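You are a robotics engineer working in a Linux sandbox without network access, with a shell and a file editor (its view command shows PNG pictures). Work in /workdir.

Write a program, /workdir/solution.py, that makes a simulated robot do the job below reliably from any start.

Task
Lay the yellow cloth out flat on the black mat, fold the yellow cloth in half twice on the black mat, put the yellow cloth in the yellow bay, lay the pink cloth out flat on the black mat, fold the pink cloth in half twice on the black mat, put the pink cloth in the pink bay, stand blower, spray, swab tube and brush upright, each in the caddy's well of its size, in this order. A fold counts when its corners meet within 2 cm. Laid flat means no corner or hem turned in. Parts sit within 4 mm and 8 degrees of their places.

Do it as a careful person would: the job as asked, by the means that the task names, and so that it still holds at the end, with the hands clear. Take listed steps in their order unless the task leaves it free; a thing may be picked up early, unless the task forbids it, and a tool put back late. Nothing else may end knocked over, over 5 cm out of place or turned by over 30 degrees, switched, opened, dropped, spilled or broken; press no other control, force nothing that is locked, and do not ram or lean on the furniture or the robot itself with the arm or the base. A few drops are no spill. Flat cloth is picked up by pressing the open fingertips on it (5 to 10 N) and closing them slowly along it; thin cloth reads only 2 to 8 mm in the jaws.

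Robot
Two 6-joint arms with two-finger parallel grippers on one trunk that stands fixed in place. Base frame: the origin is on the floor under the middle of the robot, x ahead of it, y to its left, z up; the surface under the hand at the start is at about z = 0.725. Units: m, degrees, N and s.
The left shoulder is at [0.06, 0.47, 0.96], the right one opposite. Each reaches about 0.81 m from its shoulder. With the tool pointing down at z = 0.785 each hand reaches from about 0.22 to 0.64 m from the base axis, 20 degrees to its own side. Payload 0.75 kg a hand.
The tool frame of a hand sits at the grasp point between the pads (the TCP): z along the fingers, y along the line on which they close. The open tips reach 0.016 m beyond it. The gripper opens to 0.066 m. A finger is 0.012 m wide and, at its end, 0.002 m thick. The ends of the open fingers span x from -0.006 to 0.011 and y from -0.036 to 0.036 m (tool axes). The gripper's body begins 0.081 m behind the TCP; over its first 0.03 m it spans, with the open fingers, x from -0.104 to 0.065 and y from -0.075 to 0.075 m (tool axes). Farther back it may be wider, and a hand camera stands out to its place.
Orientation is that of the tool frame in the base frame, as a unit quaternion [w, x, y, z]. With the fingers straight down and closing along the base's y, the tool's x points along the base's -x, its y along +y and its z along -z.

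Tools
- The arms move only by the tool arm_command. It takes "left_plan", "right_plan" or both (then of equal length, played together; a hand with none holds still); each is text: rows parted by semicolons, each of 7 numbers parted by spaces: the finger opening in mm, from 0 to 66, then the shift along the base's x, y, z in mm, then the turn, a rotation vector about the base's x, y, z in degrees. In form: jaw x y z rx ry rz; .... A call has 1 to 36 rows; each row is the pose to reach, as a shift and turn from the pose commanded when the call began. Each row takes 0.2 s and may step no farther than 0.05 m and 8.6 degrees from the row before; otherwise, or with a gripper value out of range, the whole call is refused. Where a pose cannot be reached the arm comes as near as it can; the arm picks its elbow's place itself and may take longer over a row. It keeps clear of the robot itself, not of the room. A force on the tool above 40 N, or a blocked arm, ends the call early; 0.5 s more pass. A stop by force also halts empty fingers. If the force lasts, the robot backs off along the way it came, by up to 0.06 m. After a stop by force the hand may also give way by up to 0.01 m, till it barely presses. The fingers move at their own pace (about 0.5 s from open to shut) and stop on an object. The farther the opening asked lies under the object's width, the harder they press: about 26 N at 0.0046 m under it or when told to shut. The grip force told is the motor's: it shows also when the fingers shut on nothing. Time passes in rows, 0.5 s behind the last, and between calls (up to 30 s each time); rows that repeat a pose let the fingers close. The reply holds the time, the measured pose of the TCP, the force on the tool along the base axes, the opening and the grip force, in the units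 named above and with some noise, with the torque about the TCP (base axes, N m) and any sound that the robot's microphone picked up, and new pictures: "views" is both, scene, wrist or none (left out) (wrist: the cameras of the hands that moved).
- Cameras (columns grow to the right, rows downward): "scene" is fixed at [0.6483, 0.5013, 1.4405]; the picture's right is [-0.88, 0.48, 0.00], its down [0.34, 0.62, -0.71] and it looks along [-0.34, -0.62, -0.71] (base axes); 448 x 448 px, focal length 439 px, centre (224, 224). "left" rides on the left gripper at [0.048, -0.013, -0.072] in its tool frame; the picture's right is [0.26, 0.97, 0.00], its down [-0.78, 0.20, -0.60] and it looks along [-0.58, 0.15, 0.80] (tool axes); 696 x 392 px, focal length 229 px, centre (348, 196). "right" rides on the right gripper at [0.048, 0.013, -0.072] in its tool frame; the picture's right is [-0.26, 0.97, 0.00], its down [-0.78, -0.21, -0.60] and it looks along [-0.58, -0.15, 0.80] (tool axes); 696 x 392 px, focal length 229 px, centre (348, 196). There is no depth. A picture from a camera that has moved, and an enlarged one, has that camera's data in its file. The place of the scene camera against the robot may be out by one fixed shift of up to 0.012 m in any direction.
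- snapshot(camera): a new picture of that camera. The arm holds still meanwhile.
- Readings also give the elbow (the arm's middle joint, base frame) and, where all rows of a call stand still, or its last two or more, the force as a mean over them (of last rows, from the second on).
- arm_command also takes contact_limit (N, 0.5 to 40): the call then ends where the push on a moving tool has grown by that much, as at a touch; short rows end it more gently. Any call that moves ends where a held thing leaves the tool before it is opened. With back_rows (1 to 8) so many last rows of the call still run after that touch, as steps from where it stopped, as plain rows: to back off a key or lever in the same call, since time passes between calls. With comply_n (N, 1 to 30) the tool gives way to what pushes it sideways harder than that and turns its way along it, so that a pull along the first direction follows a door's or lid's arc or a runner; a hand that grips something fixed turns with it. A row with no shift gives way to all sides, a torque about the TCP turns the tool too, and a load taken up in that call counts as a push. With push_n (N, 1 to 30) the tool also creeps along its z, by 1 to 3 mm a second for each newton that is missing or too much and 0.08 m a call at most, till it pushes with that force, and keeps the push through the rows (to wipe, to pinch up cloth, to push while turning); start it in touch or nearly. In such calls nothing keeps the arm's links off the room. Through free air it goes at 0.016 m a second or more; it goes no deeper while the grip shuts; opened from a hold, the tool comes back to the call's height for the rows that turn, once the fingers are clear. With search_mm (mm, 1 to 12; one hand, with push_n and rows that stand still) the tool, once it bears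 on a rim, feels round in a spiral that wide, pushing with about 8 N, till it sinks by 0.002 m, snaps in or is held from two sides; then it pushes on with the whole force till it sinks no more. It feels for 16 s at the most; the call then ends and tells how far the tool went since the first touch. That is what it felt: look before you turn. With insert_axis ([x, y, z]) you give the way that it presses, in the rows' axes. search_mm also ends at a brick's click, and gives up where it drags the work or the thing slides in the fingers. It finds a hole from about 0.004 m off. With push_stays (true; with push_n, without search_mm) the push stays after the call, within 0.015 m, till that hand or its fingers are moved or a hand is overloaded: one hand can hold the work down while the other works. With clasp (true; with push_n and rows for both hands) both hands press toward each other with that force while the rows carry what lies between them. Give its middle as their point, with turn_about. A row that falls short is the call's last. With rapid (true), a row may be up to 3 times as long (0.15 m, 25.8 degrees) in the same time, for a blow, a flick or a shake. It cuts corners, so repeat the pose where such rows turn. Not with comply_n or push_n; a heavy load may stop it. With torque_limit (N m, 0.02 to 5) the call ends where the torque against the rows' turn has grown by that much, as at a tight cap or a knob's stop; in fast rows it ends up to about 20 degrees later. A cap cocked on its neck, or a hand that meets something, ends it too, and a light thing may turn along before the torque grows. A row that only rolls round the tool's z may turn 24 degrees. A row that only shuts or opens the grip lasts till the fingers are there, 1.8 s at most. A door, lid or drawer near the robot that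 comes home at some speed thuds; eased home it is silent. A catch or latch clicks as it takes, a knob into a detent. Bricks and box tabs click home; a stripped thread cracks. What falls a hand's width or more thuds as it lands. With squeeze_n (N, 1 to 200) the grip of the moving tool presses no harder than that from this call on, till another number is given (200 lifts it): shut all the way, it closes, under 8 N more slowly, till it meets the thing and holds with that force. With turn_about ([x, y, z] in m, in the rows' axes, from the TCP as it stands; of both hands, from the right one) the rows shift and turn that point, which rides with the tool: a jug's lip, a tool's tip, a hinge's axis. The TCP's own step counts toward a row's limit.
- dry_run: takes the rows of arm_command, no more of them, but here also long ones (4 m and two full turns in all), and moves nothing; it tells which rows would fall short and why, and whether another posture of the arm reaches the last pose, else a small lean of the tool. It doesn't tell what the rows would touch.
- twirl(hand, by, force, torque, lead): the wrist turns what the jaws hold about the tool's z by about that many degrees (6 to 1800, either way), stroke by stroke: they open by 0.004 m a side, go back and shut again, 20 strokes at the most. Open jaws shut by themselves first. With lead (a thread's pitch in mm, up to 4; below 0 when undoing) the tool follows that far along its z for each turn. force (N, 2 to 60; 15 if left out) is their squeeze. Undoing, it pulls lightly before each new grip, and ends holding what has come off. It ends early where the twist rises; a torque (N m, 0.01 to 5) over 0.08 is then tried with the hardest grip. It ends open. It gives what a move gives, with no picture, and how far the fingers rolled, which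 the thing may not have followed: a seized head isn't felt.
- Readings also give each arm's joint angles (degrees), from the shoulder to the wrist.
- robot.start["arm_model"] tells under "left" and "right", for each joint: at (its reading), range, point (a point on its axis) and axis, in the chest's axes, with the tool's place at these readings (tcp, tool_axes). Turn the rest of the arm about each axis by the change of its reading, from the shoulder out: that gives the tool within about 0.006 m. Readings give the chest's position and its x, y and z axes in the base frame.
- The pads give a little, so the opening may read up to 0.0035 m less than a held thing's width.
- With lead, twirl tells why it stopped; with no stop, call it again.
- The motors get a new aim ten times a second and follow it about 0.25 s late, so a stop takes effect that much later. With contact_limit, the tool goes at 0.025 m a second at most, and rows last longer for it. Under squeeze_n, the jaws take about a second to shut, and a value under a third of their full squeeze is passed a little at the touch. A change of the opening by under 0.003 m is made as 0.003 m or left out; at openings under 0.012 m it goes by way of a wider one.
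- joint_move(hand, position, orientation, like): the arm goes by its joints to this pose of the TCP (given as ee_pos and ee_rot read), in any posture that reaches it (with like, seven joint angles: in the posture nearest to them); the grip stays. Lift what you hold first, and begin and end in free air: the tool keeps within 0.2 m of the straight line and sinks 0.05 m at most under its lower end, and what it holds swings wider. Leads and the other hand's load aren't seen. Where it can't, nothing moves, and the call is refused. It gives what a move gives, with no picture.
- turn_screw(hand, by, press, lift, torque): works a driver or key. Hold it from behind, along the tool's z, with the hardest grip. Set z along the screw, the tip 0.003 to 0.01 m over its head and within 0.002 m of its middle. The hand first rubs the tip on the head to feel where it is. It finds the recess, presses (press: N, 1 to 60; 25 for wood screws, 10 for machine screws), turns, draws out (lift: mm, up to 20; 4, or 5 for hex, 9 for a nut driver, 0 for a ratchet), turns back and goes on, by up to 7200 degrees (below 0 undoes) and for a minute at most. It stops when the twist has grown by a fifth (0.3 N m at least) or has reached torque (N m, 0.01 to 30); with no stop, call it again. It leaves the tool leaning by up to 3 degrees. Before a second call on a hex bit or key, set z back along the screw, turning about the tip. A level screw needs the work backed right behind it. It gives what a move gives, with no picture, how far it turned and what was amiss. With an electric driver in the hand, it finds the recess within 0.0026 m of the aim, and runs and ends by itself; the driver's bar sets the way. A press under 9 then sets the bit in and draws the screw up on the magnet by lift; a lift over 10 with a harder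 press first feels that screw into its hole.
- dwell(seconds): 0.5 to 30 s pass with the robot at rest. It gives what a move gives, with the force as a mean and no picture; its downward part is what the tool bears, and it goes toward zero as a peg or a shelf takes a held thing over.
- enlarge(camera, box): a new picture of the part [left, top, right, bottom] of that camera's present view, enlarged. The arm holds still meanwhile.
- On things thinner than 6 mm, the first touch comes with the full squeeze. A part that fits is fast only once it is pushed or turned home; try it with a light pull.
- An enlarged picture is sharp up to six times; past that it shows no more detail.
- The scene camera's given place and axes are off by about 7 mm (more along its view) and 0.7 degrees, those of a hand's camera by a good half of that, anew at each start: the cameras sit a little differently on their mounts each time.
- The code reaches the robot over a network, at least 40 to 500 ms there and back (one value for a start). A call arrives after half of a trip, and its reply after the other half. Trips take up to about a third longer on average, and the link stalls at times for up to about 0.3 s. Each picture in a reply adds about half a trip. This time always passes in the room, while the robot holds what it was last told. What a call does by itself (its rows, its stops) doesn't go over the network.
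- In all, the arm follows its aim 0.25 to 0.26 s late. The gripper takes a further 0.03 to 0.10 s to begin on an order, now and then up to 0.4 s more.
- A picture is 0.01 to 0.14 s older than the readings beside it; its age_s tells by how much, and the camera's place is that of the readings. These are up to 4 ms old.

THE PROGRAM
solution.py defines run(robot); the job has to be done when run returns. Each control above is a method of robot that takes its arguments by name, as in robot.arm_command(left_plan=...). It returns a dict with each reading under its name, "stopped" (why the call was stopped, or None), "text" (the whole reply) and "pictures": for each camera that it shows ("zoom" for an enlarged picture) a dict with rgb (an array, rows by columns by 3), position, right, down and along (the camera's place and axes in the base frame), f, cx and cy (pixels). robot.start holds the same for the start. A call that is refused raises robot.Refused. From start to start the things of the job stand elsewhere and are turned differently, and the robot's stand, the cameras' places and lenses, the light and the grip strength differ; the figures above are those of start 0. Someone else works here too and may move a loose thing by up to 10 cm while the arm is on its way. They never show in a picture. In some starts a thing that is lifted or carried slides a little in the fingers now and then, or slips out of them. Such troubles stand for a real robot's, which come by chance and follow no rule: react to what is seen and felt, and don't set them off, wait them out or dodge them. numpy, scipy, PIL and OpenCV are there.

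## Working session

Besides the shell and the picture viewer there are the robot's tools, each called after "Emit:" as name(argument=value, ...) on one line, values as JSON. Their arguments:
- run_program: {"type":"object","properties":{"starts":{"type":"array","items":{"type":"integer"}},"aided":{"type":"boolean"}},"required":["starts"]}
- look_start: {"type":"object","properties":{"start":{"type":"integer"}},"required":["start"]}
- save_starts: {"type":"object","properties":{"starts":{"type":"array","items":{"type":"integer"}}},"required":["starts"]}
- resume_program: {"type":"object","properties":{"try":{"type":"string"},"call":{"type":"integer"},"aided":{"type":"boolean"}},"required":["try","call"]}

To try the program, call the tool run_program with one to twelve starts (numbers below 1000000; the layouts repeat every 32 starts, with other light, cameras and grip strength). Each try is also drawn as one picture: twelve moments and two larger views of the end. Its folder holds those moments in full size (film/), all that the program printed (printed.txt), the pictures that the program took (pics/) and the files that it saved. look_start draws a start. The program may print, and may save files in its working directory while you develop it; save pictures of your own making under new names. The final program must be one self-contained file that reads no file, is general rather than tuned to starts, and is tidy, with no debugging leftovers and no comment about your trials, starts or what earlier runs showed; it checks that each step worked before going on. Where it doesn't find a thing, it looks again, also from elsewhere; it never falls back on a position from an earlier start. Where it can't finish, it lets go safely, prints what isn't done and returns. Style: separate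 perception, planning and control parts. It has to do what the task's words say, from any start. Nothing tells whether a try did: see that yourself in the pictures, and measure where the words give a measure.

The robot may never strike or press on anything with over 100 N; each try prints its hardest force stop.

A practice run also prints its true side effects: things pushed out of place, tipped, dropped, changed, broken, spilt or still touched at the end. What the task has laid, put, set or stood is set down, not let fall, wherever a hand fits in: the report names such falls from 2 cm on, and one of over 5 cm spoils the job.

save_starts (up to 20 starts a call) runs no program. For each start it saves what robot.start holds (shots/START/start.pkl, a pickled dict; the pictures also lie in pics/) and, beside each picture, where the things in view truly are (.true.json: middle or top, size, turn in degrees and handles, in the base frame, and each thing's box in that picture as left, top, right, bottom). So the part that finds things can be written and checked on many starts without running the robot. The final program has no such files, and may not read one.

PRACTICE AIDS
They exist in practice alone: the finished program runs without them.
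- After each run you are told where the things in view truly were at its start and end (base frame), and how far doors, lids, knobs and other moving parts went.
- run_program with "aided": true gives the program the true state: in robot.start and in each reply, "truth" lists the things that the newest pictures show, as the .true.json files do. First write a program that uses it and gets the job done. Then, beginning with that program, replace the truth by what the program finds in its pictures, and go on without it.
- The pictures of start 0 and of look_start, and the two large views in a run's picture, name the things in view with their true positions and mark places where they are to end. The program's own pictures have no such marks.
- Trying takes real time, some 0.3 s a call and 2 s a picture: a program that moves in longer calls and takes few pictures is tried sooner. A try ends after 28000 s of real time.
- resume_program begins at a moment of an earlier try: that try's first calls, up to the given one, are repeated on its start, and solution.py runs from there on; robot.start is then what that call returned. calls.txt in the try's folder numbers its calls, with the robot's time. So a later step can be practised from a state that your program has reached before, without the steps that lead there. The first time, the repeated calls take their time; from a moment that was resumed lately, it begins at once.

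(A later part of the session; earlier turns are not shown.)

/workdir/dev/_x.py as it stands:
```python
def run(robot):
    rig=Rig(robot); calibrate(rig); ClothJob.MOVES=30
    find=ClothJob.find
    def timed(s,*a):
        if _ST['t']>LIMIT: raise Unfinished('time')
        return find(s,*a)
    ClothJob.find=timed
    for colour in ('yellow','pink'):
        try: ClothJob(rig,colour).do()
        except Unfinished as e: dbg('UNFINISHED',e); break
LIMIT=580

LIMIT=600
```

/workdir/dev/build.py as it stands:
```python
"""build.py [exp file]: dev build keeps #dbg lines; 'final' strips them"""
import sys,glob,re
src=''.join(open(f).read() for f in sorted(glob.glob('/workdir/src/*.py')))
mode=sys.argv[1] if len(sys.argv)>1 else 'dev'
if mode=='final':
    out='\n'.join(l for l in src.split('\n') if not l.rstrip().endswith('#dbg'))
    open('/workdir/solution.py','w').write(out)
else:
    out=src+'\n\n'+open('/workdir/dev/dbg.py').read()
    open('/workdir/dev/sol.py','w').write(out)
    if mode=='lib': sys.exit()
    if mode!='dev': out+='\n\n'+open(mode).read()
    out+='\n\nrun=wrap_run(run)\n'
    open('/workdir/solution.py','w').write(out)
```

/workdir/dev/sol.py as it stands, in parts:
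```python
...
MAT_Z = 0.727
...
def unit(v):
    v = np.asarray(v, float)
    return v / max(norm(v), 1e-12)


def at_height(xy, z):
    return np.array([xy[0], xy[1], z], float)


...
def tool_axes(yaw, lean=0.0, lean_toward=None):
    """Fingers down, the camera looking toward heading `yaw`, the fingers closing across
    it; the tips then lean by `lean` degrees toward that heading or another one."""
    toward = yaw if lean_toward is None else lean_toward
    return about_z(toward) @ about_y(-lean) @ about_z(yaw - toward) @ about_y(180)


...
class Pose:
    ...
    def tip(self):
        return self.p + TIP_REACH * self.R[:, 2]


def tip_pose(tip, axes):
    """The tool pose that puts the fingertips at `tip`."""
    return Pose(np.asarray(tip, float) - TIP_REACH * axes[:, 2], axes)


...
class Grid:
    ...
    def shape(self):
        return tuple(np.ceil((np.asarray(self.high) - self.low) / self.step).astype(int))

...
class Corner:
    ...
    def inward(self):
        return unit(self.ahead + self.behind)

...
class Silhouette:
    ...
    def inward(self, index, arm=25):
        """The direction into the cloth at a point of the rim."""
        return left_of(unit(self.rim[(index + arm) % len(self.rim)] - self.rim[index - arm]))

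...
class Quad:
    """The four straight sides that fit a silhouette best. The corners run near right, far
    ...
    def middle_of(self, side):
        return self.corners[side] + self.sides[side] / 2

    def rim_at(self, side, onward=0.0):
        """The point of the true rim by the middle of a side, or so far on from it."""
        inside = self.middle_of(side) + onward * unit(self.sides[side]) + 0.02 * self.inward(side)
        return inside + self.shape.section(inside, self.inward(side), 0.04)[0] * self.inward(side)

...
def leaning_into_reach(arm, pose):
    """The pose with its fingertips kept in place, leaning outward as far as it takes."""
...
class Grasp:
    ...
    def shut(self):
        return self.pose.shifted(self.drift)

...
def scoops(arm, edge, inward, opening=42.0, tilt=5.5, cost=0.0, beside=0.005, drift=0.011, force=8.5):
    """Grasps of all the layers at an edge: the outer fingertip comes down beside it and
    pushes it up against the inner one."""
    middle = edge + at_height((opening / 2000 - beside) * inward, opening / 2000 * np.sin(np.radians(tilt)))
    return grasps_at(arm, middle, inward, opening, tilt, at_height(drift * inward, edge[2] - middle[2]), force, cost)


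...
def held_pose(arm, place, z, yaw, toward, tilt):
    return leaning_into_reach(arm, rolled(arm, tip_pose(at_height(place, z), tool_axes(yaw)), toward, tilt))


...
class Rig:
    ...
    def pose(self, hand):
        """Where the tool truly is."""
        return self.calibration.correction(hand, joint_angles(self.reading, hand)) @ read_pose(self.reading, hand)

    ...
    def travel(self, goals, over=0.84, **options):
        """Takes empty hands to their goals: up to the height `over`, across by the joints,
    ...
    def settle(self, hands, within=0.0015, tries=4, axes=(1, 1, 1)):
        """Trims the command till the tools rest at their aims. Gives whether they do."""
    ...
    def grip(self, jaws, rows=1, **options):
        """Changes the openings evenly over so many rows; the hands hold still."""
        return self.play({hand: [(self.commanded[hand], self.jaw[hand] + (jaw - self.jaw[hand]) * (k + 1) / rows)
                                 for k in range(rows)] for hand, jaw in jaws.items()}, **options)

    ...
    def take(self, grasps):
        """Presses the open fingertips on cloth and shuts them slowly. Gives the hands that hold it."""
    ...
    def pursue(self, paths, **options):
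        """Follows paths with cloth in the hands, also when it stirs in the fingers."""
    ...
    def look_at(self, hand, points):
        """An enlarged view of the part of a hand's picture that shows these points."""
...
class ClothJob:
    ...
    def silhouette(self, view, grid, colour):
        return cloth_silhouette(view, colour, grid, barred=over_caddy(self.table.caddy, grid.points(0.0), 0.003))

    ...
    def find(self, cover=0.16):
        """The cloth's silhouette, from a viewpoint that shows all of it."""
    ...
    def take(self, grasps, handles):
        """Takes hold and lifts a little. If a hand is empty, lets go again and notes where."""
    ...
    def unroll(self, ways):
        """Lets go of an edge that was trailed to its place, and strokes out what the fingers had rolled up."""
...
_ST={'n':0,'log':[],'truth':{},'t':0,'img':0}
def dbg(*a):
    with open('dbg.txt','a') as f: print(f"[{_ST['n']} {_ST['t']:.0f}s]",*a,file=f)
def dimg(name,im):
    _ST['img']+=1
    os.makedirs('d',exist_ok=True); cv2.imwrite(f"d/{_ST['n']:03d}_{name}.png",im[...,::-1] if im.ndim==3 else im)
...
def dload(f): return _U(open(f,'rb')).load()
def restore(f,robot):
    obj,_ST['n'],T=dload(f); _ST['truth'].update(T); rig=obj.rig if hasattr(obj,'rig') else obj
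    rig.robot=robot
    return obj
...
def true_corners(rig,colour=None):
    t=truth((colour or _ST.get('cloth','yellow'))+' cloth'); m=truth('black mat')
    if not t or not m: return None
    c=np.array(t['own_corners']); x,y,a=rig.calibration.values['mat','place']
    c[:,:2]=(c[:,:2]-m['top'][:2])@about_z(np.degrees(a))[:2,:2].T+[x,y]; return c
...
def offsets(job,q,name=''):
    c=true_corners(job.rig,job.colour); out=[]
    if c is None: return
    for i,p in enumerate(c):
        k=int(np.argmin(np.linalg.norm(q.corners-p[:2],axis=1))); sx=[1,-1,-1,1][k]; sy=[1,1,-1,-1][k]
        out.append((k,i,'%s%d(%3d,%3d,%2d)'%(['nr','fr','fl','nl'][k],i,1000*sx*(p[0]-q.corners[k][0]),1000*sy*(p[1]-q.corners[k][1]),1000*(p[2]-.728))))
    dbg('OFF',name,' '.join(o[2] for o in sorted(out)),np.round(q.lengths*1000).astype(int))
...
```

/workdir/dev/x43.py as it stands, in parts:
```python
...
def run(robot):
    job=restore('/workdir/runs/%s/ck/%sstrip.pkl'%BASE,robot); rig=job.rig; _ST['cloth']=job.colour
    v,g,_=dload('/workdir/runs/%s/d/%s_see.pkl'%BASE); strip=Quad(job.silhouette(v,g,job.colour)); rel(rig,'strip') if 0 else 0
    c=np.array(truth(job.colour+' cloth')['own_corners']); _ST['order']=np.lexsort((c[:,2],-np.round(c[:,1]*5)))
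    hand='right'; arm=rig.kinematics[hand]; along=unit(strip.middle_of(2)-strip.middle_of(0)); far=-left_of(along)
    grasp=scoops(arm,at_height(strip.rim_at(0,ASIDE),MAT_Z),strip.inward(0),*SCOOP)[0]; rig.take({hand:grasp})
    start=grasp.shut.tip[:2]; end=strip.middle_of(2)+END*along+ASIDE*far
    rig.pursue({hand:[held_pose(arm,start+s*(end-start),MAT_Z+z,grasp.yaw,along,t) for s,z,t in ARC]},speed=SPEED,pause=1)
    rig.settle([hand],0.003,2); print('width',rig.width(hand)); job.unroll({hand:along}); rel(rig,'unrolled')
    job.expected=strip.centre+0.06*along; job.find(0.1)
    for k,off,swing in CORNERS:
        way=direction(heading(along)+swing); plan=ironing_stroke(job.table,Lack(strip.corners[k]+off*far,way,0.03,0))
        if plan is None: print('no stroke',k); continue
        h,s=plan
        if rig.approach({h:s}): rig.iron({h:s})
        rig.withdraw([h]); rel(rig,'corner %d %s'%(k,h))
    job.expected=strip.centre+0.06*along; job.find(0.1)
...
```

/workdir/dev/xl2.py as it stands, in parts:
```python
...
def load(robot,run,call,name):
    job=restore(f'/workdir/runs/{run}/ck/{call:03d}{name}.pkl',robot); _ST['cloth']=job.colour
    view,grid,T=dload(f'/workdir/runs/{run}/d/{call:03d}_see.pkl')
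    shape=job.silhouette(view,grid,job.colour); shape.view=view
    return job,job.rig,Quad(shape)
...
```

```bash
cd /workdir; for f in runs/*/dbg.txt; do n=$(echo $f | cut -d/ -f2); r=${n:0:3}; if [ $((10#$r)) -ge 60 ]; then grep -h "OFF strip\|OFF packet" $f | sed "s/^/$n /" | cut -c1-150; fi; done | awk '{print}' | grep -B1 packet | grep -v '^--' | sed 's/_start/_/; s/ [0-9]*s\]//; s/OFF //' | tail -110
```

```text
065_501 [155 strip fr0(  3,  9, 1) fr1( 24,  0, 5) fl2(  5,  8, 9) fl3(  3,  4, 2) [141 267 124 257]
065_501 [185 packet fl0(  1, 20, 4) fl1( 25,  7, 7) fl2( 11, 11, 5) fl3(  8,  8, 0) [128 133 135 129]
065_501 [414 strip fr1(  7, 22, 0) fr2( 38,  4,17) fl0( 12,  4, 8) fl3(  5, 21, 9) [133 282 130 253]
065_501 [444 packet fl0(  8, 33, 4) fl1(  6, 10,21) fl2( 43, -1, 0) fl3(  4, 50, 6) [134 138 134 149]
065_502 [199 strip fr0( 11, -2, 5) fr1(  6,  1,11) fl2( 10, 14,24) fl3(  3,  8, 0) [130 264 131 257]
065_502 [231 packet fl0(  5,  7,16) fl1(  0,  0, 0) fl2(  6, 24, 2) fl3(  5, 23, 0) [131 139 136 144]
065_507 [389 strip fr1( 13,  2, 9) fr2( 11,  6, 9) fl0( 10,  1, 4) fl3(  8,  2, 6) [132 261 131 256]
065_507 [406 packet fl0(  7, 15, 0) fl1(  5,  8,16) fl2(  4,  6,18) fl3(  6, 15, 2) [133 133 134 134]
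065_507 [689 strip fr0(  7,  0, 0) fr3(  8, 15,20) fl1(  5,  6, 0) fl2(  4,  4, 4) [131 262 130 258]
065_507 [706 packet fl0( 13, 13,33) fl1(  8, 16, 1) fl2( 11,  9, 1) fl3(  3, 14, 5) [134 132 138 131]
065_508 [379 strip fr2( 19,  2, 8) fr3( 12, 10,12) fl0( 12,  2,20) fl1(  9,  7, 0) [136 258 126 253]
065_508 [394 packet fl0( 11, 14, 1) fl1( 10, 18, 0) fl2(  9,  7,17) fl3(  3, 10,16) [132 132 139 136]
065_509 [397 strip fr0( 40, 10, 0) fr1( 18, 11,25) fl2( 12,  3,20) fl3( 15, 20, 0) [129 263 125 253]
065_509 [416 packet fl0( 21, 15,36) fl1( 16,  6, 0) fl2(  6, 25, 4) fl3( 14, 42, 0) [134 139 128 142]
065_509 [744 strip fr0(  7,  3, 0) fr3( 20,  8,18) fl1( 13, 15, 0) fl2( 14,  5,18) [127 267 135 254]
065_509 [760 packet fl0( 19, 11,36) fl1( 15, 17, 0) fl2( 17,  6,16) fl3( 53, 38, 4) [134 131 142 135]
069_403 [172 strip fr0(  7,  4,12) fr3( 17,  2,11) fl1(  5,  2, 4) fl2(  6,  0, 0) [133 258 131 256]
069_403 [206 packet fl0(  1,  0, 1) fl1( 11, 20, 2) fl2( 12, 18, 0) fl3(  0, 12, 5) [138 139 138 140]
071_601 [235 strip fr0( 10,  9,14) fr1( 23,  0, 9) fl2(  3, 12, 8) fl3(  9,  3,10) [124 267 130 252]
071_601 [254 packet fl0(  9, 19, 4) fl1( 16,  2,-1) fl2( -4, 27, 8) fl3(  0, 17, 1) [133 144 128 134]
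071_601 [390 strip fr1( 10,  5,11) fr2( 13,  1, 9) fl0(  6,  5,11) fl3(  8,  3, 3) [130 261 132 257]
071_601 [407 packet fl0(  0,  2, 5) fl1(  3,  1, 7) fl2(  5,  5, 9) fl3(  0,  1, 2) [135 130 130 129]
071_602 [157 strip fr0(  6, -2,10) fr1( 13, -3, 9) fl2( 12, 10, 5) fl3(  9, 10, 7) [129 261 133 262]
071_602 [176 packet fl0(  5,-12, 2) fl1( 16, -3, 6) fl2(  5, 37, 0) fl3(  3, 36, 2) [134 138 129 149]
071_603 [307 strip fr1( 12,  7,11) fr2( 10,  0, 0) fl0(  3,  3, 3) fl3(  6,  7, 0) [130 259 130 256]
071_603 [324 packet fl0(  0,  6, 4) fl1(  8,  5, 8) fl2(  7, 13,19) fl3(  3,  9, 0) [135 133 129 128]
071_607 [131 strip fr0(  7,  1,11) fr1(  9,  1, 7) fl2(  8,  5, 6) fl3(  4,  4, 9) [130 260 128 254]
071_607 [149 packet fr1( 26, 60,16) fl0( 10,  0, 0) fl2(  4, 29, 4) fl3(  1, 29, 7) [131 142 136 136]
071_607 [328 strip fr1(  4,  3, 4) fr2( 16,  1,17) fl0(  7,  1, 0) fl3(  7, 10, 2) [128 262 133 257]
071_607 [345 packet fl0( 10, 20, 0) fl1( 11, 12,26) fl2( 27, -2, 0) fl3( 10, 27, 1) [141 138 139 134]
071_610 [210 strip fr0( 15,  0, 9) fr1( 23,  9,19) fl2(  5,  5, 6) fl3(  7,  6, 5) [128 263 127 255]
071_610 [228 packet fl0(  8,  9,12) fl1( 10,  5, 1) fl2(  0, 16, 1) fl3(  1, 18, 0) [132 137 129 130]
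071_610 [388 strip fr1(  7,  3, 0) fr2( 10,  2,14) fl0( 12,  2, 3) fl3(  4,  6, 2) [131 263 127 259]
071_610 [408 packet fr1( -6, 18, 1) fl0( -6, 19, 1) fl2(  0,  3, 2) fl3(-15, 27, 0) [159 174 118 200]
071_610 [667 strip fr1(  8,  6, 0) fr2( 18,  4,21) fl0( 12,  1,13) fl3( 30, 18,30) [129 264 125 257]
071_610 [682 packet fl0(  8, 52,11) fl1( 13, 14,24) fl2( 29, -1,-2) fl3( 22, 55, 5) [140 152 127 149]
075_714 [187 strip fr0( 21,  1, 1) fr1( 10,  2,11) fl2(  7,  4, 1) fl3( 36,  4, 0) [110 261 141 252]
075_714 [218 packet fl0( 38, 10,27) fl1( 35,  8, 0) fl2(  0, 28, 2) fl3( 27, 29, 0) [141 142 141 119]
075_716 [190 strip fr1( 10,  7, 0) fr2( 16,  1,15) fl0(  4,  2, 3) fl3(  2,  7, 4) [133 260 129 252]
075_716 [224 packet fl0( 15, 16, 1) fl1( 13, 17,34) fl2(  6,  1, 0) fl3( 14, 18, 3) [138 131 144 136]
075_720 [230 strip fr0( 10,  0, 9) fr1(  8,  9, 9) fl2( 21,  2, 0) fl3(  9, 19,14) [129 270 127 256]
075_720 [248 packet fl0(  5,  3, 0) fl1( 10, 20,12) fl2( 23, 16, 0) fl3(  7, 29, 6) [131 146 134 129]
075_722 [221 strip fr2(  7,  4,11) fr3( 10,  8, 5) fl0(  6,  0, 0) fl1(  8,  6, 4) [129 262 129 257]
075_722 [241 packet fr3(  0, 19, 0) fl0(  2, 19, 0) fl1(  6, 22, 2) fl2(  1, 12, 3) [137 180 132 129]
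076_800 [176 strip fr0( 11,  0, 0) fr1( 10, 10,11) fl2( 11,  2,13) fl3( 10,  4, 0) [126 264 131 252]
076_800 [198 packet fl0( 21, 30,32) fl1( 11, 43,18) fl2(  3,  2,10) fl3(  3,  5, 0) [133 136 129 126]
076_801 [285 strip fr2(  8,  3, 2) fr3(  9,  5, 0) fl0(  9,  0, 2) fl1(  7,  7, 1) [125 264 124 254]
076_801 [305 packet fl0(  5,  1, 1) fl1(  2,  4, 1) fl2(  6,  6,15) fl3( 15, 36,21) [130 134 129 132]
076_803 [139 strip fr0( 17, -1, 0) fr1( 10,  8,18) fl2(  4,  3, 5) fl3(  6,  5, 1) [130 262 128 252]
076_803 [162 packet fl0( 13, 22,23) fl1(  8,  8, 4) fl2(  0,  2, 3) fl3(  1,  3, 1) [129 130 133 132]
076_804 [190 strip fr0(  5,  7,12) fr1( 10,  1, 8) fl2( 10, 14,12) fl3( 29,  4, 8) [128 267 132 253]
076_804 [213 packet fl0(  9, 13, 8) fl1(  9, 25, 5) fl2(  4, 14, 8) fl3( 27,  5, 8) [129 140 136 122]
076_805 [142 strip fr0( 11,  3, 4) fr1( 10,  4,15) fl2(  3,  3, 8) fl3(  8,  1, 0) [125 259 128 254]
076_805 [165 packet fl0( 10, 27,19) fl1(  6, 17, 4) fl2(  0,  4, 6) fl3(  4,  3, 0) [135 141 131 122]
076_806 [201 strip fr1(  3,  4, 0) fr2( 11,  2,18) fl0(  9,  2, 3) fl3( 12,  8,20) [125 260 133 257]
076_806 [221 packet fl0(  9,  2, 3) fl1(  7, 33,28) fl2( 15,  8,10) fl3(  7,  7,12) [137 132 134 129]
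076_807 [271 strip fr2( 25,  1,13) fr3( 11,  7,19) fl0(  4,  1, 0) fl1(  9,  6, 0) [131 262 128 260]
076_807 [297 packet fl0(  1,  0, 1) fl1(  6,  3, 0) fl2( 15, 15,31) fl3( 16, 24, 9) [130 131 131 130]
076_809 [167 strip fr0(  4,  3, 1) fr3(  5,  4, 0) fl1( 15, 15,24) fl2(  5,  1, 0) [130 261 129 256]
076_809 [186 packet fl0(  7,  8,14) fl1(  6, 12,11) fl2(  3,  1, 0) fl3( 10, 21,13) [131 134 130 126]
076_810 [282 strip fr0(  4,  3, 9) fr1( 24,  9,13) fl2(  6,  7,14) fl3( 10,  4, 9) [125 263 131 255]
076_810 [301 packet fl0( 14, 13, 8) fl1( 19,  9, 6) fl2(  0,  6, 8) fl3(  1,  5, 6) [136 132 127 131]
081_900 [283 strip fr0( 13,  1, 3) fr1(  9,  7, 9) fl2(  9,  5,17) fl3(  7,  7, 1) [130 262 129 256]
081_900 [313 packet fl0(  9, 14,19) fl1(  6,  8, 9) fl2(  4,  7, 8) fl3(  5,  8, 0) [135 134 132 128]
081_904 [207 strip fr0( 10,  1, 5) fr3( 10,  8,14) fl1( 10,  7, 8) fl2( 16,  5,20) [132 264 130 252]
081_904 [238 packet fl0(  6, 26,15) fl1( 15,  9, 6) fl2( 17,  6, 9) fl3(  6, 20, 2) [135 136 145 128]
081_907 [160 strip fr1(  8,  8,17) fr2( 21,  0,11) fl0(  1,  0,10) fl3(  5,  0, 4) [133 259 129 255]
081_907 [192 packet fl0(  0,  5, 5) fl1(  5,  3,11) fl2( 17,  1,11) fl3(  1,  5, 2) [132 129 135 129]
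081_910 [202 strip fr0( 40,  1,15) fr1(  8,  9,10) fl2(  5,  1, 5) fl3(  5, 12, 0) [128 267 128 261]
081_910 [230 packet fl0( 31,  9,14) fl1(  2,  5, 1) fl2(  5,  0, 1) fl3(  5, 11, 0) [133 134 131 128]
082_805 [177 packet fl0(  3,  5, 7) fl1(  2,  2, 2) fl2(  3,  7, 1) fl3(  7,  6, 0) [133 133 135 133]
083_805 [169 packet fl0(  3,  3, 8) fl1(  1,  1, 2) fl2(  2,  8, 1) fl3(  6,  8, 0) [133 132 134 132]
084_1100 [163 strip fr1( 19, 13, 0) fr2(  7,  0,11) fl0(  7,  2, 3) fl3(  5,  4, 6) [129 257 133 253]
084_1100 [190 packet fl0(  3, 13, 1) fl1(  5, 26,19) fl2(  6, -2,11) fl3(  0, 16, 3) [136 141 130 128]
084_1107 [169 strip fr2( 11,  0, 0) fr3(  9,  3, 4) fl0(  8,  6, 9) fl1( 19,  8,11) [127 263 130 256]
084_1107 [199 packet fl0( -1, 37, 2) fl1(  7, 29, 1) fl2(  3, 13, 8) fl3(  9,  0, 7) [131 142 125 137]
084_1110 [228 strip fr0( 12,  0, 4) fr1( 21,  5,21) fl2(  5,  4,12) fl3(  1,  5, 0) [129 261 126 258]
084_1110 [257 packet fl0(  9,  4, 9) fl1(  3,  4, 2) fl2(  1,  5, 1) fl3(  1,  9, 0) [133 132 130 128]
084_1111 [236 strip fr0( 10,  0,12) fr1( 11,  2,18) fl2( 14, 10,22) fl3(  7, 10, 0) [129 266 130 256]
084_1111 [269 packet fl0(  6, 13, 5) fl1(  5,  4, 0) fl2(  5, 15, 2) fl3(  5, 18, 0) [134 139 135 130]
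```

```bash
cd /workdir; python3 dev/build.py lib; L=""; for f in runs/08[14]*/d/*_packet.png runs/076*/d/*_packet.png; do g=${f#runs/}; L="$L ${g%_packet.png}_see"; done; echo $L | wc -w; HALF=0.085 python3 dev/crop.py 0.55 5 $L
```

```text
17
```

View /workdir/view/a.png

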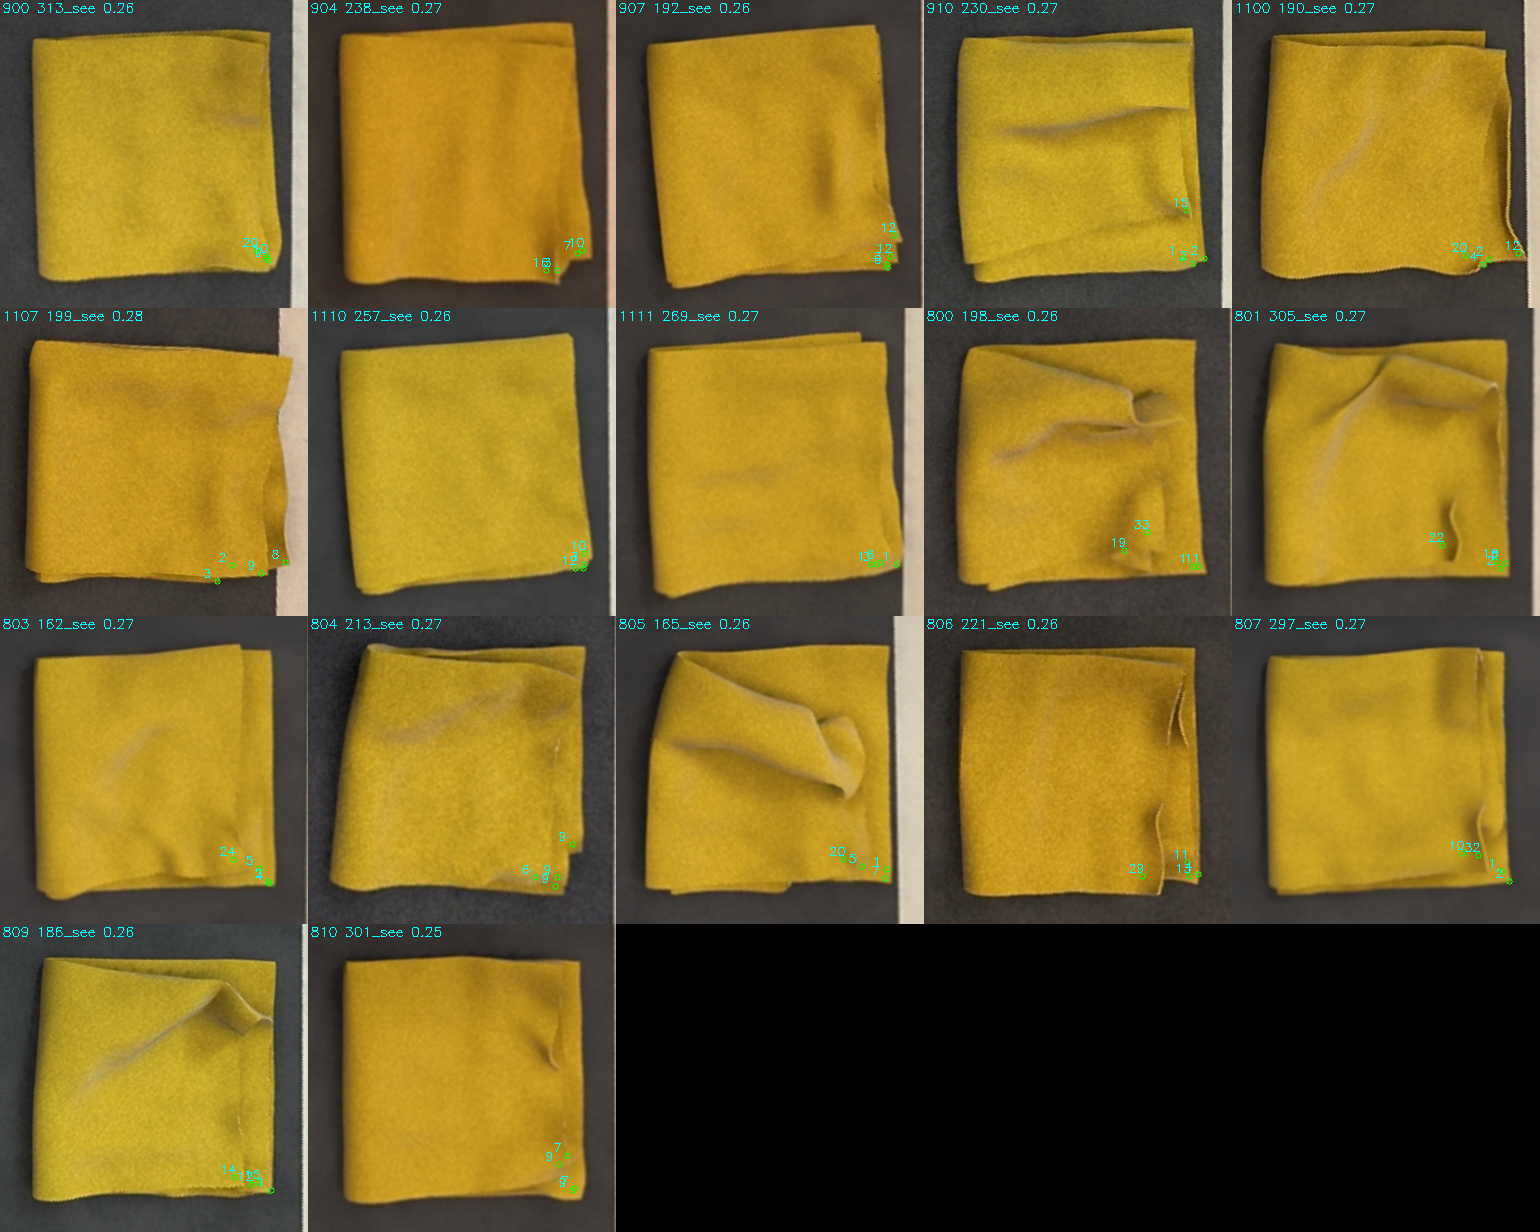

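```bash
cd /workdir; for n in 084_start1100 084_start1107 084_start1108 084_start1110 084_start1111 083_start805 082_start805; do echo $n; awk '/ strip \[/{p=1} p{print} /OFF packet/{p=0}' runs/$n/dbg.txt | grep -v "see \|quad\|PAIRS\|unroll\|hidden" | cut -c1-170; done 2>/dev/null | head -110
```

```text
084_start1100
[163 315s] strip [128.6, 256.6, 132.6, 252.6] dent bulge blunt skew margin [2.3, 3.6, 5.1, 3.3, 24.5]
[163 315s] OFF strip fr1( 19, 13, 0) fr2(  7,  0,11) fl0(  7,  2, 3) fl3(  5,  4, 6) [129 257 133 253]
[169 325s] pressed {'right': ([403, -202, 730], [-0.3, -0.1, 8.8], 32.4)}
[170 328s] closing error {'right': ([0.1, 0.3, 2.1], [-0.2, 14.0, -2.2])}
[170 328s] shut {'right': ([403, -187, 729], [-2.1, -5.3, 10.6], 8.2)}
[173 334s] laid {'right': ([402, 19, 742], [3.6, 3.4, -1.4], 2.4)}
[178 342s] pressed {'right': ([402, -12, 730], [2.0, 2.6, 8.4], 8.2)}
[179 345s] ironed {'right': ([402, 18, 732], [-4.6, -7.9, 7.2], 66.0)}
[181 346s] REL [[3, -3, 2], [-2, 14, 8], [-9, -19, 15]] max 34 [0.399, -0.021, 0.733] 0.754
[186 358s] pressed {'left': ([439, -1, 732], [-0.2, 1.4, 7.4], 7.9)}
[187 361s] ironed {'left': ([450, 23, 732], [-0.2, -3.8, 6.0], 66.0)}
[190 366s] REL [[3, -3, 2], [-3, 16, 10], [-2, -13, 18]] max 30 [0.4, -0.015, 0.733] 0.748
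[190 366s] packet [135.5, 141.2, 130.2, 128.4] dent bulge blunt skew margin [2.0, 5.4, 12.3, 10.8, 2.5]
[190 366s] OFF packet fl0(  3, 13, 1) fl1(  5, 26,19) fl2(  6, -2,11) fl3(  0, 16, 3) [136 141 130 128]
084_start1107
[169 273s] strip [126.8, 262.6, 129.8, 256.2] dent bulge blunt skew margin [1.7, 3.5, 7.6, 2.1, 17.4]
[169 273s] OFF strip fr2( 11,  0, 0) fr3(  9,  3, 4) fl0(  8,  6, 9) fl1( 19,  8,11) [127 263 130 256]
[176 282s] pressed {'right': ([391, -208, 730], [-2.9, -1.2, 8.2], 33.0)}
[177 284s] closing error {'right': ([1.5, 2.7, 2.6], [0.6, 14.0, -2.2])}
[177 284s] shut {'right': ([395, -190, 730], [-2.8, -5.6, 10.4], 3.0)}
[180 290s] laid {'right': ([399, 17, 740], [3.6, 5.2, -1.2], 2.7)}
[186 297s] pressed {'right': ([397, -17, 730], [-0.7, -1.1, 6.9], 7.5)}
[187 300s] ironed {'right': ([401, 16, 731], [-3.0, -7.1, 6.3], 66.0)}
[189 301s] REL [[10, -8, 1], [-1, 27, 4], [3, 10, 12]] max 37 [0.405, -0.01, 0.732] 0.748
[195 311s] pressed {'left': ([434, -2, 731], [-1.0, 0.5, 8.2], 8.1)}
[196 313s] ironed {'left': ([451, 21, 733], [1.8, -5.7, 6.6], 66.0)}
[199 319s] REL [[9, -8, 1], [-2, 29, 6], [4, 16, 7]] max 39 [0.407, -0.009, 0.733] 0.747
[199 319s] packet [131.2, 142.5, 124.7, 136.5] dent bulge blunt skew margin [2.9, 6.0, 8.6, 5.4, -7.1]
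[199 319s] OFF packet fl0( -1, 37, 2) fl1(  7, 29, 1) fl2(  3, 13, 8) fl3(  9,  0, 7) [131 142 125 137]
[357 585s] strip [129.8, 262.1, 131.3, 255.0] dent bulge blunt skew margin [1.3, 4.3, 5.0, 3.8, 18.2]
[357 585s] OFF strip fr1(  7,  3, 2) fr2( 10,  2, 2) fl0(  7,  3,12) fl3(  7,  4, 1) [130 262 131 255]
[367 599s] pressed {'right': ([483, -205, 730], [-0.2, 0.2, 7.0], 32.7)}
[368 600s] closing error {'right': ([5.2, 1.3, 2.8], [0.8, 14.0, -2.2])}
[368 600s] shut {'right': ([487, -192, 730], [-1.2, -5.3, 10.5], 2.7)}
[371 606s] laid {'right': ([482, 17, 741], [4.2, 4.4, -1.2], 2.7)}
[378 614s] pressed {'right': ([484, -15, 733], [-0.8, -0.1, 6.2], 7.5)}
[379 617s] ironed {'right': ([486, 20, 735], [-1.8, -5.6, 6.5], 66.0)}
[381 618s] REL [[0, 2, 8], [-10, 1, 8], [-6, 5, 9]] max 13 [0.488, -0.013, 0.731] 0.743
[386 627s] pressed {'left': ([523, -5, 735], [0.1, -0.2, 6.9], 7.2)}
[387 629s] ironed {'left': ([537, 16, 736], [1.2, -5.8, 4.6], 66.0)}
[388 630s] UNFINISHED time
[388 630s] real time 1450 cpu 23
084_start1108
[344 580s] strip [123.4, 263.0, 126.3, 257.6] dent bulge blunt skew margin [4.3, 3.7, 4.9, 1.2, 18.9]
[344 580s] OFF strip fr0(  6,  1, 0) fr3(  6, 10,16) fl1(  4,  6, 5) fl2(  8,  1,18) [123 263 126 258]
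[352 591s] pressed {'right': ([397, -205, 730], [0.3, -1.0, 9.3], 33.0)}
[353 593s] closing error {'right': ([-0.6, 1.1, 2.0], [0.4, 14.0, -2.2])}
[353 593s] shut {'right': ([395, -191, 729], [-2.9, -5.8, 10.1], 3.3)}
[356 599s] laid {'right': ([399, 19, 740], [3.1, 3.8, -1.8], 2.6)}
[362 608s] pressed {'right': ([400, -12, 730], [-0.5, 0.3, 6.6], 7.7)}
[363 610s] ironed {'right': ([404, 20, 732], [-3.0, -6.4, 6.4], 66.0)}
[365 612s] REL [[-6, 2, 1], [-1, 7, 2], [-13, 3, 25]] max 28 [0.399, -0.021, 0.732] 0.759
[369 620s] pressed {'left': ([431, 1, 732], [-4.6, 5.7, 5.6], 7.5)}
[370 622s] ironed {'left': ([450, 24, 733], [2.7, -6.0, 5.8], 66.0)}
[371 624s] UNFINISHED time
[371 624s] real time 1369 cpu 23
084_start1110
[228 381s] strip [128.8, 261.2, 125.5, 258.4] dent bulge blunt skew margin [4.1, 2.5, 10.5, 5.4, 19.9]
[228 381s] OFF strip fr0( 12,  0, 4) fr1( 21,  5,21) fl2(  5,  4,12) fl3(  1,  5, 0) [129 261 126 258]
[235 391s] pressed {'right': ([398, -204, 730], [-4.0, -2.4, 9.4], 32.7)}
[236 393s] closing error {'right': ([4.4, 4.6, 3.4], [-0.2, 14.0, -2.2])}
[236 393s] shut {'right': ([402, -185, 730], [-0.2, -2.4, 6.6], 2.7)}
[239 399s] laid {'right': ([387, 22, 740], [0.1, -0.1, -1.5], 2.7)}
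[245 407s] pressed {'right': ([388, -10, 730], [0.3, -0.1, 6.8], 8.4)}
[246 409s] ironed {'right': ([389, 21, 732], [-4.6, -6.6, 7.9], 66.1)}
[248 410s] REL [[0, 2, 1], [-5, 4, 2], [-11, 2, 12]] max 16 [0.395, -0.018, 0.731] 0.744
[253 420s] pressed {'left': ([421, -1, 731], [0.4, -0.8, 6.0], 7.2)}
[254 422s] ironed {'left': ([437, 27, 733], [0.5, -5.5, 4.7], 66.1)}
[257 427s] REL [[0, 4, 1], [-2, 5, 2], [-8, 5, 9]] max 13 [0.398, -0.015, 0.731] 0.742
[257 427s] packet [133.3, 132.4, 129.9, 128.5] dent bulge blunt skew margin [0.9, 2.6, 4.9, 0.4, 9.8]
[257 427s] OFF packet fl0(  9,  4, 9) fl1(  3,  4, 2) fl2(  1,  5, 1) fl3(  1,  9, 0) [133 132 130 128]
084_start1111
[236 403s] strip [129.5, 266.0, 130.0, 256.3] dent bulge blunt skew margin [4.1, 3.2, 10.1, 9.3, 15.6]
[236 403s] OFF strip fr0( 10,  0,12) fr1( 11,  2,18) fl2( 14, 10,22) fl3(  7, 10, 0) [129 266 130 256]
[244 415s] pressed {'right': ([391, -208, 731], [-2.7, -1.7, 8.2], 32.8)}
[245 417s] closing error {'right': ([4.1, 2.1, 3.9], [0.1, 14.0, -2.2])}
[245 417s] shut {'right': ([394, -193, 731], [-1.9, -5.0, 9.0], 2.7)}
[248 423s] laid {'right': ([393, 20, 746], [-0.4, 0.5, -0.7], 2.7)}
[258 436s] pressed {'right': ([394, -12, 732], [-0.5, -0.9, 8.3], 7.0)}
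[259 438s] ironed {'right': ([398, 19, 734], [-2.9, -7.0, 8.8], 65.9)}
[261 439s] REL [[3, -12, 0], [4, -9, 1], [-2, -11, 8]] max 14 [0.403, -0.015, 0.732] 0.745
[265 447s] pressed {'left': ([427, 2, 733], [-3.0, 4.0, 5.9], 7.4)}
[266 450s] ironed {'left': ([444, 24, 735], [2.0, -6.3, 4.6], 65.9)}
[269 455s] REL [[0, -14, 0], [0, -11, 2], [-1, -9, 5]] max 14 [0.407, -0.011, 0.732] 0.746
[269 455s] packet [133.7, 138.7, 135.3, 129.9] dent bulge blunt skew margin [1.4, 3.8, 7.0, 3.5, -0.3]
[269 455s] OFF packet fl0(  6, 13, 5) fl1(  5,  4, 0) fl2(  5, 15, 2) fl3(  5, 18, 0) [134 139 135 130]
083_start805
082_start805
```

```bash
cd /workdir; cat dev/x44.py; cat dev/par.py; cat dev/ed.py; cat dev/build.py; ls runs/084_start1107/ck runs/084_start1100/ck; cat src/c_planning.py | sed -n 1,91p
```

```text
def run(robot):
    job=restore('/workdir/runs/%s/ck/%sstrip.pkl'%BASE,robot); rig=job.rig; _ST['cloth']=job.colour
    job.other_colour='pink' if job.colour=='yellow' else 'yellow'; job.history=History()
    v,g,_=dload('/workdir/runs/%s/d/%s_see.pkl'%BASE); strip=Quad(job.silhouette(v,g,job.colour))
    packet=job.fold_across(strip); job.stow(packet)
    print(''.join(l[:100].rstrip()+'\n' for l in open('dbg.txt') if 'REL' in l or 'nudged' in l or 'pressed' in l or 'STOP' in l or '] packet' in l))
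BASE=('076_start805','142')
"""par.py xN.py 'A=..; B=..' : build with extra parameter line"""
import sys,subprocess
open('/workdir/dev/_x.py','w').write(open('/workdir/dev/'+sys.argv[1]).read()+'\n'+sys.argv[2]+'\n')
subprocess.run(['python3','/workdir/dev/build.py','/workdir/dev/_x.py'])
P='/workdir/src/c_planning2.py'; C='/workdir/src/d_control.py'; J='/workdir/src/e_job2.py'; B='/workdir/src/b_perception2.py'; A='/workdir/src/a_geometry.py'
def sub(f,a,b,n=1):
    s=open(f).read(); assert s.count(a)>=1,(f,a); open(f,'w').write(s.replace(a,b,n))
def cut(f,a,b,new=''):
    s=open(f).read(); i=s.index(a); j=s.index(b,i); open(f,'w').write(s[:i]+new+s[j:])
"""build.py [exp file]: dev build keeps #dbg lines; 'final' strips them"""
import sys,glob,re
src=''.join(open(f).read() for f in sorted(glob.glob('/workdir/src/*.py')))
mode=sys.argv[1] if len(sys.argv)>1 else 'dev'
if mode=='final':
    out='\n'.join(l for l in src.split('\n') if not l.rstrip().endswith('#dbg'))
    open('/workdir/solution.py','w').write(out)
else:
    out=src+'\n\n'+open('/workdir/dev/dbg.py').read()
    open('/workdir/dev/sol.py','w').write(out)
    if mode=='lib': sys.exit()
    if mode!='dev': out+='\n\n'+open(mode).read()
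    out+='\n\nrun=wrap_run(run)\n'
    open('/workdir/solution.py','w').write(out)
runs/084_start1100/ck:
044see.pkl
073see.pkl
096see.pkl
124see.pkl
136see.pkl
148flat.pkl
148see.pkl
163see.pkl
163strip.pkl
190packet.pkl
190see.pkl
206bay.pkl
221see.pkl
238see.pkl
267see.pkl
297see.pkl

runs/084_start1107/ck:
044see.pkl
063see.pkl
085see.pkl
105see.pkl
133see.pkl
142see.pkl
151flat.pkl
151see.pkl
169see.pkl
169strip.pkl
199packet.pkl
199see.pkl
214bay.pkl
230see.pkl
246see.pkl
269see.pkl
289see.pkl
315see.pkl
343flat.pkl
343see.pkl
357see.pkl
357strip.pkl


# --------------------------------------------------------------------------------------
# Planning: poses from which to look
# --------------------------------------------------------------------------------------
REST = {"left": Pose(np.array([0.37, 0.49, 1.04]), tool_axes(0)), "right": Pose(np.array([0.37, -0.53, 1.04]), tool_axes(0))}


def radial(arm, place):
    """Heading from the arm's shoulder to a place."""
    return heading(np.asarray(place)[:2] - arm.shoulder[:2])


def within_reach(arm, pose):
    """The pose, drawn toward the shoulder and away from the trunk as far as it takes to reach it."""
    for _ in range(40):
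        if arm.off_trunk(pose) < 0:
            pose = pose.shifted([0.005, 0.0, 0.0])
        elif arm.inverse(pose)[1] < 0.015:
            pose = pose.shifted(at_height(-0.01 * direction(radial(arm, pose.p)), 0.0))
        else:
            break
    return pose


def joint_path(arm, start, end, count=8):
    """Poses on the way on which the joints turn evenly, never lower than its ends."""
    start, end = within_reach(arm, start), within_reach(arm, end)
    first, last = arm.inverse(start)[0], arm.inverse(end)[0]
    poses = [arm.forward(first + share * (last - first)) for share in np.linspace(0, 1, count)]
    return [pose.shifted(max(0.0, min(start.tip[2], end.tip[2]) - pose.tip[2]) * UP) for pose in poses]


def hands_gap(one, other):
    """The least distance between two hands at these poses."""
    apart = np.linalg.norm(one.apply(HAND_BALLS[:, :3])[:, None] - other.apply(HAND_BALLS[:, :3]), axis=2)
    return float((apart - HAND_BALLS[:, 3] - HAND_BALLS[:, 3:]).min())


def in_turns(paths):
    """Two hands' paths as stages: together, or one after the other if they would come too near."""
    if len(paths) < 2:
        return [paths]
    left, right = (paths[hand] for hand in HANDS)
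    choices = [(zip(left, right), [paths]),
               ([(pose, right[0]) for pose in left] + [(left[-1], pose) for pose in right], [{"left": left}, {"right": right}]),
               ([(left[0], pose) for pose in right] + [(pose, right[-1]) for pose in left], [{"right": right}, {"left": left}])]
    return max(choices, key=lambda choice: min(0.06, *(hands_gap(*pair) for pair in choice[0])))[1]


def room_to_turn(poses):
    """Shifts that take two hands so far apart that each can turn freely."""
    across = at_height(poses["left"].p - poses["right"].p, 0.0)
    shift = max(0.0, 0.34 - norm(across)) / 2 * unit(across)
    return {"left": shift, "right": -shift}


def calibration_poses(arm, target):
    """Poses that show the target with the arm's joints at well varied angles."""
    outward = radial(arm, target)
    table = [(0, 5, 0, 0.32), (40, 22, 90, 0.30), (-10, 25, 40, 0.20), (-50, 25, -30, 0.27), (-35, 25, -90, 0.31),
             (5, 22, -100, 0.21), (50, 12, -160, 0.27), (15, 28, 0, 0.33), (-30, 10, 150, 0.24)]
    poses = []
    for yaw, lean, toward, distance in table:
        axes = tool_axes(outward + yaw, lean, outward + toward)
        poses.append(within_reach(arm, Pose(at_height(target, TABLE_Z) - distance * axes[:, 2], axes)))
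    return poses


def viewing_pose(arm, sample, points, heights=(0.48, 0.42, 0.36, 0.30)):
    """The pose whose camera sees most of the points past the open fingers, and most
    squarely from above. `sample` is any view of that camera with open fingers."""
    free, camera = sample.free(8), sample.calibration.camera_in_tool(sample.camera)
    free[:6] = free[-6:] = free[:, :6] = free[:, -6:] = False
    middle, size = points.mean(axis=0), np.array(free.shape[::-1]) - 1
    outward, found = radial(arm, middle), []
    sights = [np.append((np.array([column, row]) - sample.centre) / sample.f, 1.0)
              for column in (250, 300, 350, 400, 450) for row in (60, 90, 120, 160)]
    for yaw, lean in itertools.product(range(-60, 61, 20), range(-10, 41, 10)):
        axes = tool_axes(outward + yaw, lean, outward)
        for sight, height in itertools.product(sights, heights):
            ray = unit(axes @ camera.R @ sight)
            if ray[2] < -0.6:
                eye = Pose(middle + ray * height / ray[2], axes @ camera.R)
                columns, rows = np.clip(sample.project(points, eye)[0], 0, size).astype(int).T
                merit = 4 * free[rows, columns].mean() - np.arccos(-ray[2]) - 0.001 * abs(yaw) - 0.2 * height
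                found.append((merit, eye))
    for _, eye in sorted(found, key=lambda entry: -entry[0]):
        if arm.reaches(eye @ camera.inverse()):
            return eye @ camera.inverse()
    raise Unfinished("no pose was found from which to look")
```

```bash
cd /workdir; cat > dev/x45.py <<'E'
def run(robot):
    job=restore('/workdir/runs/%s/ck/%sstrip.pkl'%BASE,robot); rig=job.rig; _ST['cloth']=job.colour
    v,g,_=dload('/workdir/runs/%s/d/%s_see.pkl'%BASE); strip=Quad(job.silhouette(v,g,job.colour))
    hand='right'; arm=rig.kinematics[hand]
    grasp = next(iter(scoops(arm, at_height(strip.rim_at(0), MAT_Z), strip.inward(0), 33.0, 7.5, drift=0.014)), None)
    rig.take({hand: grasp})
    c=strip.centre
    rig.travel({'left':leaning_into_reach(rig.kinematics['left'],tip_pose(np.array([c[0]+0.23,c[1]+0.07,0.75]),tool_axes(-140)))})
    def peep(name):
        v=rig.look_at('left',np.array([at_height(c+[x,y],z) for x in (-.07,.07) for y in (-.13,.16) for z in (0.727,0.83)]))
        dimg(name,cv2.resize(np.clip(v.rgb*1.4,0,255).astype(np.uint8),(640,int(640*v.rgb.shape[0]/v.rgb.shape[1])),interpolation=cv2.INTER_AREA))
        tc=true_corners(rig,job.colour); dbg('PEEP',name,np.round(1000*(rig.pose(hand).tip-[*c,MAT_Z])).astype(int).tolist(),np.round(1000*(tc-[*c,MAT_Z])).astype(int).tolist())
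    along = unit(strip.middle_of(2) - strip.middle_of(0)); start=grasp.shut.tip[:2]; end=strip.middle_of(2) - END * along
    path=[held_pose(arm, start + share * (end - start), MAT_Z + z, grasp.yaw, unit(end - start), tilt) for share, z, tilt in ARC]
    k0=0
    for k in STOPS:
        rig.pursue({hand:path[k0:k+1]},speed=0.1,pause=1); k0=k+1; peep('arc')
    rig.settle([hand], 0.003, 2)
    if PEEK: peep('settled')
    rig.grip({hand:34.0}); peep('open')
    job.unroll({hand: along}); peep('unrolled')
    job.expected = strip.centre + 0.06 * along
    packet = Quad(job.find(0.1)); offsets(job, packet, "packet")
    print(''.join(l[:170].rstrip()+'\n' for l in open('dbg.txt') if 'REL' in l or 'PEEP' in l or 'STOP' in l or 'OFF' in l))
BASE=('084_start1107','169'); END=0.022; STOPS=(2,3,4,5); PEEK=False
ARC=((0.08, 0.03, 5), (0.25, 0.07, 4), (0.5, 0.1, 0), (0.75, 0.08, 0), (0.95, 0.045, 0), (1.0, 0.018, 0))
E
python3 dev/par.py x45.py 'pass'; cat > dev/film.py <<'E'
"""film.py RUN cols [width]: the run's debug pictures"""
import cv2,glob,sys,numpy as np
fs=sorted(glob.glob('/workdir/runs/%s*/d/*.png'%sys.argv[1])); cols=int(sys.argv[2]); W=int(sys.argv[3]) if len(sys.argv)>3 else 520; H=W*5//8
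ims=[]
for f in fs:
    im=cv2.imread(f); s=min(W/im.shape[1],H/im.shape[0]); im=cv2.resize(im,None,fx=s,fy=s,interpolation=cv2.INTER_AREA); o=np.zeros((H,W,3),np.uint8); o[:im.shape[0],:im.shape[1]]=im[:H,:W]
    cv2.putText(o,f.split('/')[-1][:-4],(2,12),0,0.45,(255,255,0),1); ims.append(o)
while len(ims)%cols: ims.append(ims[0]*0)
cv2.imwrite('/workdir/view/a.png',np.vstack([np.hstack(ims[i:i+cols]) for i in range(0,len(ims),cols)]))
E
```

```text
(no output)
```

Emit:
resume_program(try="084_start1107", call=169, aided=true)

```text
start 1107: the program ran to its end; ended at 324 s after 36 calls; force stops 0; side effects: none; picture: runs/085_start1107/film.png
truly, at the start (base frame, m): yellow cloth middle [0.483, 0.14, 0.74], its own corners [[0.381, 0.099, 0.726], [0.451, 0.147, 0.726], [0.557, 0.076, 0.727], [0.478, 0.23, 0.727]], 29% lying open; black mat top [0.45, -0.1, 0.727], turned -90.0 degrees; yellow bay top [0.396, -0.37, 0.729], turned -90.0 degrees; pink cloth middle [0.42, 0.264, 0.741], its own corners [[0.429, 0.337, 0.726], [0.504, 0.282, 0.726], [0.403, 0.32, 0.729], [0.329, 0.294, 0.726]], 27% lying open; pink bay top [0.564, -0.37, 0.729], turned -90.0 degrees; air blower middle [0.517, -0.611, 0.777], turned -146.0 degrees; screen spray middle [0.416, -0.595, 0.777], turned 68.0 degrees; swab tube middle [0.66, -0.566, 0.764], turned -39.0 degrees; dusting brush middle [0.524, -0.547, 0.769], turned -63.0 degrees; cleaning caddy middle [0.48, -0.395, 0.739], turned -90.0 degrees
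truly, at the end (base frame, m): yellow cloth middle [0.401, -0.015, 0.732], its own corners [[0.464, 0.039, 0.732], [0.461, 0.037, 0.73], [0.452, 0.041, 0.749], [0.459, 0.051, 0.739]], 25% lying open; black mat top [0.45, -0.1, 0.727], turned -90.0 degrees; yellow bay top [0.396, -0.37, 0.729], turned -90.0 degrees; pink cloth middle [0.42, 0.264, 0.741], its own corners [[0.429, 0.337, 0.726], [0.505, 0.282, 0.726], [0.402, 0.32, 0.729], [0.329, 0.294, 0.726]], 27% lying open; pink bay top [0.564, -0.37, 0.729], turned -90.0 degrees; air blower middle [0.517, -0.611, 0.777], turned -146.0 degrees; screen spray middle [0.416, -0.595, 0.777], turned 68.0 degrees; swab tube middle [0.66, -0.566, 0.764], turned -39.0 degrees; dusting brush middle [0.524, -0.547, 0.769], turned -63.0 degrees; array drive middle [0.365, 0.501, 0.783], turned -90.0 degrees; array drive middle [0.365, 0.473, 0.783], turned -90.0 degrees; array drive middle [0.365, 0.529, 0.783], turned -90.0 degrees; array drive middle [0.365, 0.557, 0.783], turned -90.0 degrees; drive rack middle [0.365, 0.515, 0.74], turned -90.0 degrees; memory module middle [0.484, 0.459, 0.748], turned -90.0 degrees; memory module middle [0.484, 0.541, 0.748], turned -90.0 degrees
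[180 293s] STOP None time: 293.4
[182 296s] PEEP arc [4, 1, 96] [[61, 119, 10], [50, 117, 12], [28, -43, 90], [37, -36, 89]]
[184 297s] PEEP arc [4, 54, 74] [[61, 119, 10], [50, 117, 12], [33, 16, 64], [47, 28, 73]]
[186 299s] PEEP arc [6, 95, 37] [[61, 119, 10], [50, 117, 12], [44, 67, 32], [56, 106, 38]]
[188 300s] PEEP arc [6, 104, 13] [[62, 120, 9], [57, 118, 7], [40, 88, 32], [55, 116, 22]]
[192 303s] PEEP open [5, 110, 18] [[62, 121, 8], [58, 119, 6], [44, 102, 33], [56, 128, 19]]
[201 314s] PEEP unrolled [5, 109, 52] [[65, 125, 5], [62, 123, 3], [53, 127, 22], [60, 137, 12]]
[205 324s] REL [[3, 2, 2], [-2, 14, 9], [-9, 4, 19]] max 21 [0.401, -0.015, 0.732] 0.749
[205 324s] OFF packet fl0(  1, 14, 4) fl1(  4, 16, 2) fl2( 13, 12,21) fl3(  6,  2,11) [129 131 130 130]
```

```bash
cd /workdir; python3 dev/film.py 085 3; grep -n "STOP" -A3 runs/085_start1107/dbg.txt | cut -c1-300; python3 - <<'E'
import pickle
L=pickle.load(open('/workdir/runs/085_start1107/log.pkl','rb'))
for n,name,k,r,t in L:
    if n==180: print(r['text'][:1500])
E
```

```text
4:[180 293s] STOP None time: 293.4
5-left_ee_pos: [0.6241, -0.0052, 0.7728]
6-left_ee_rot: [0.485, 0.783, 0.262, 0.288]
7-left_ft_force: [-4.0, 3.7, 8.4]
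time: 293.4
left_ee_pos: [0.6241, -0.0052, 0.7728]
left_ee_rot: [0.485, 0.783, 0.262, 0.288]
left_ft_force: [-4.0, 3.7, 8.4]
left_ft_torque: [0.57, 0.68, -0.03]
left_width: 0.0261
left_grip_force: 0.2
left_joint angles: [39.9, 69.2, 0.0, 54.3, 176.5, 12.1, 80.8]
left_elbow: [0.2912, 0.2769, 1.011]
left hand out of reach, approached as far as the arm can: row 31 (row 31: joint 2, 4 at its end (1 is at the shoulder); short by 0.004 m and 1.0 degrees)
right_ee_pos: [0.4002, -0.187, 0.743]
right_ee_rot: [0.032, 0.019, 0.997, 0.062]
right_ft_force: [-0.3, -5.1, 11.9]
right_ft_torque: [-0.07, -0.01, 0.0]
right_width: 0.0027
right_grip_force: 9.1
right_joint angles: [38.3, 35.5, 0.0, 104.1, 5.8, 33.2, 35.8]
right_elbow: [0.2348, -0.3321, 1.17]
left joints allow a turn about the tool's z of: [260.0, -90.0]
chest position: [-0.0003, 0.0, 0.9599]
chest axes: [[1.0, 0.0, 0.0005], [0.0, 1.0, -0.0001], [-0.0005, 0.0001, 1.0]]
```

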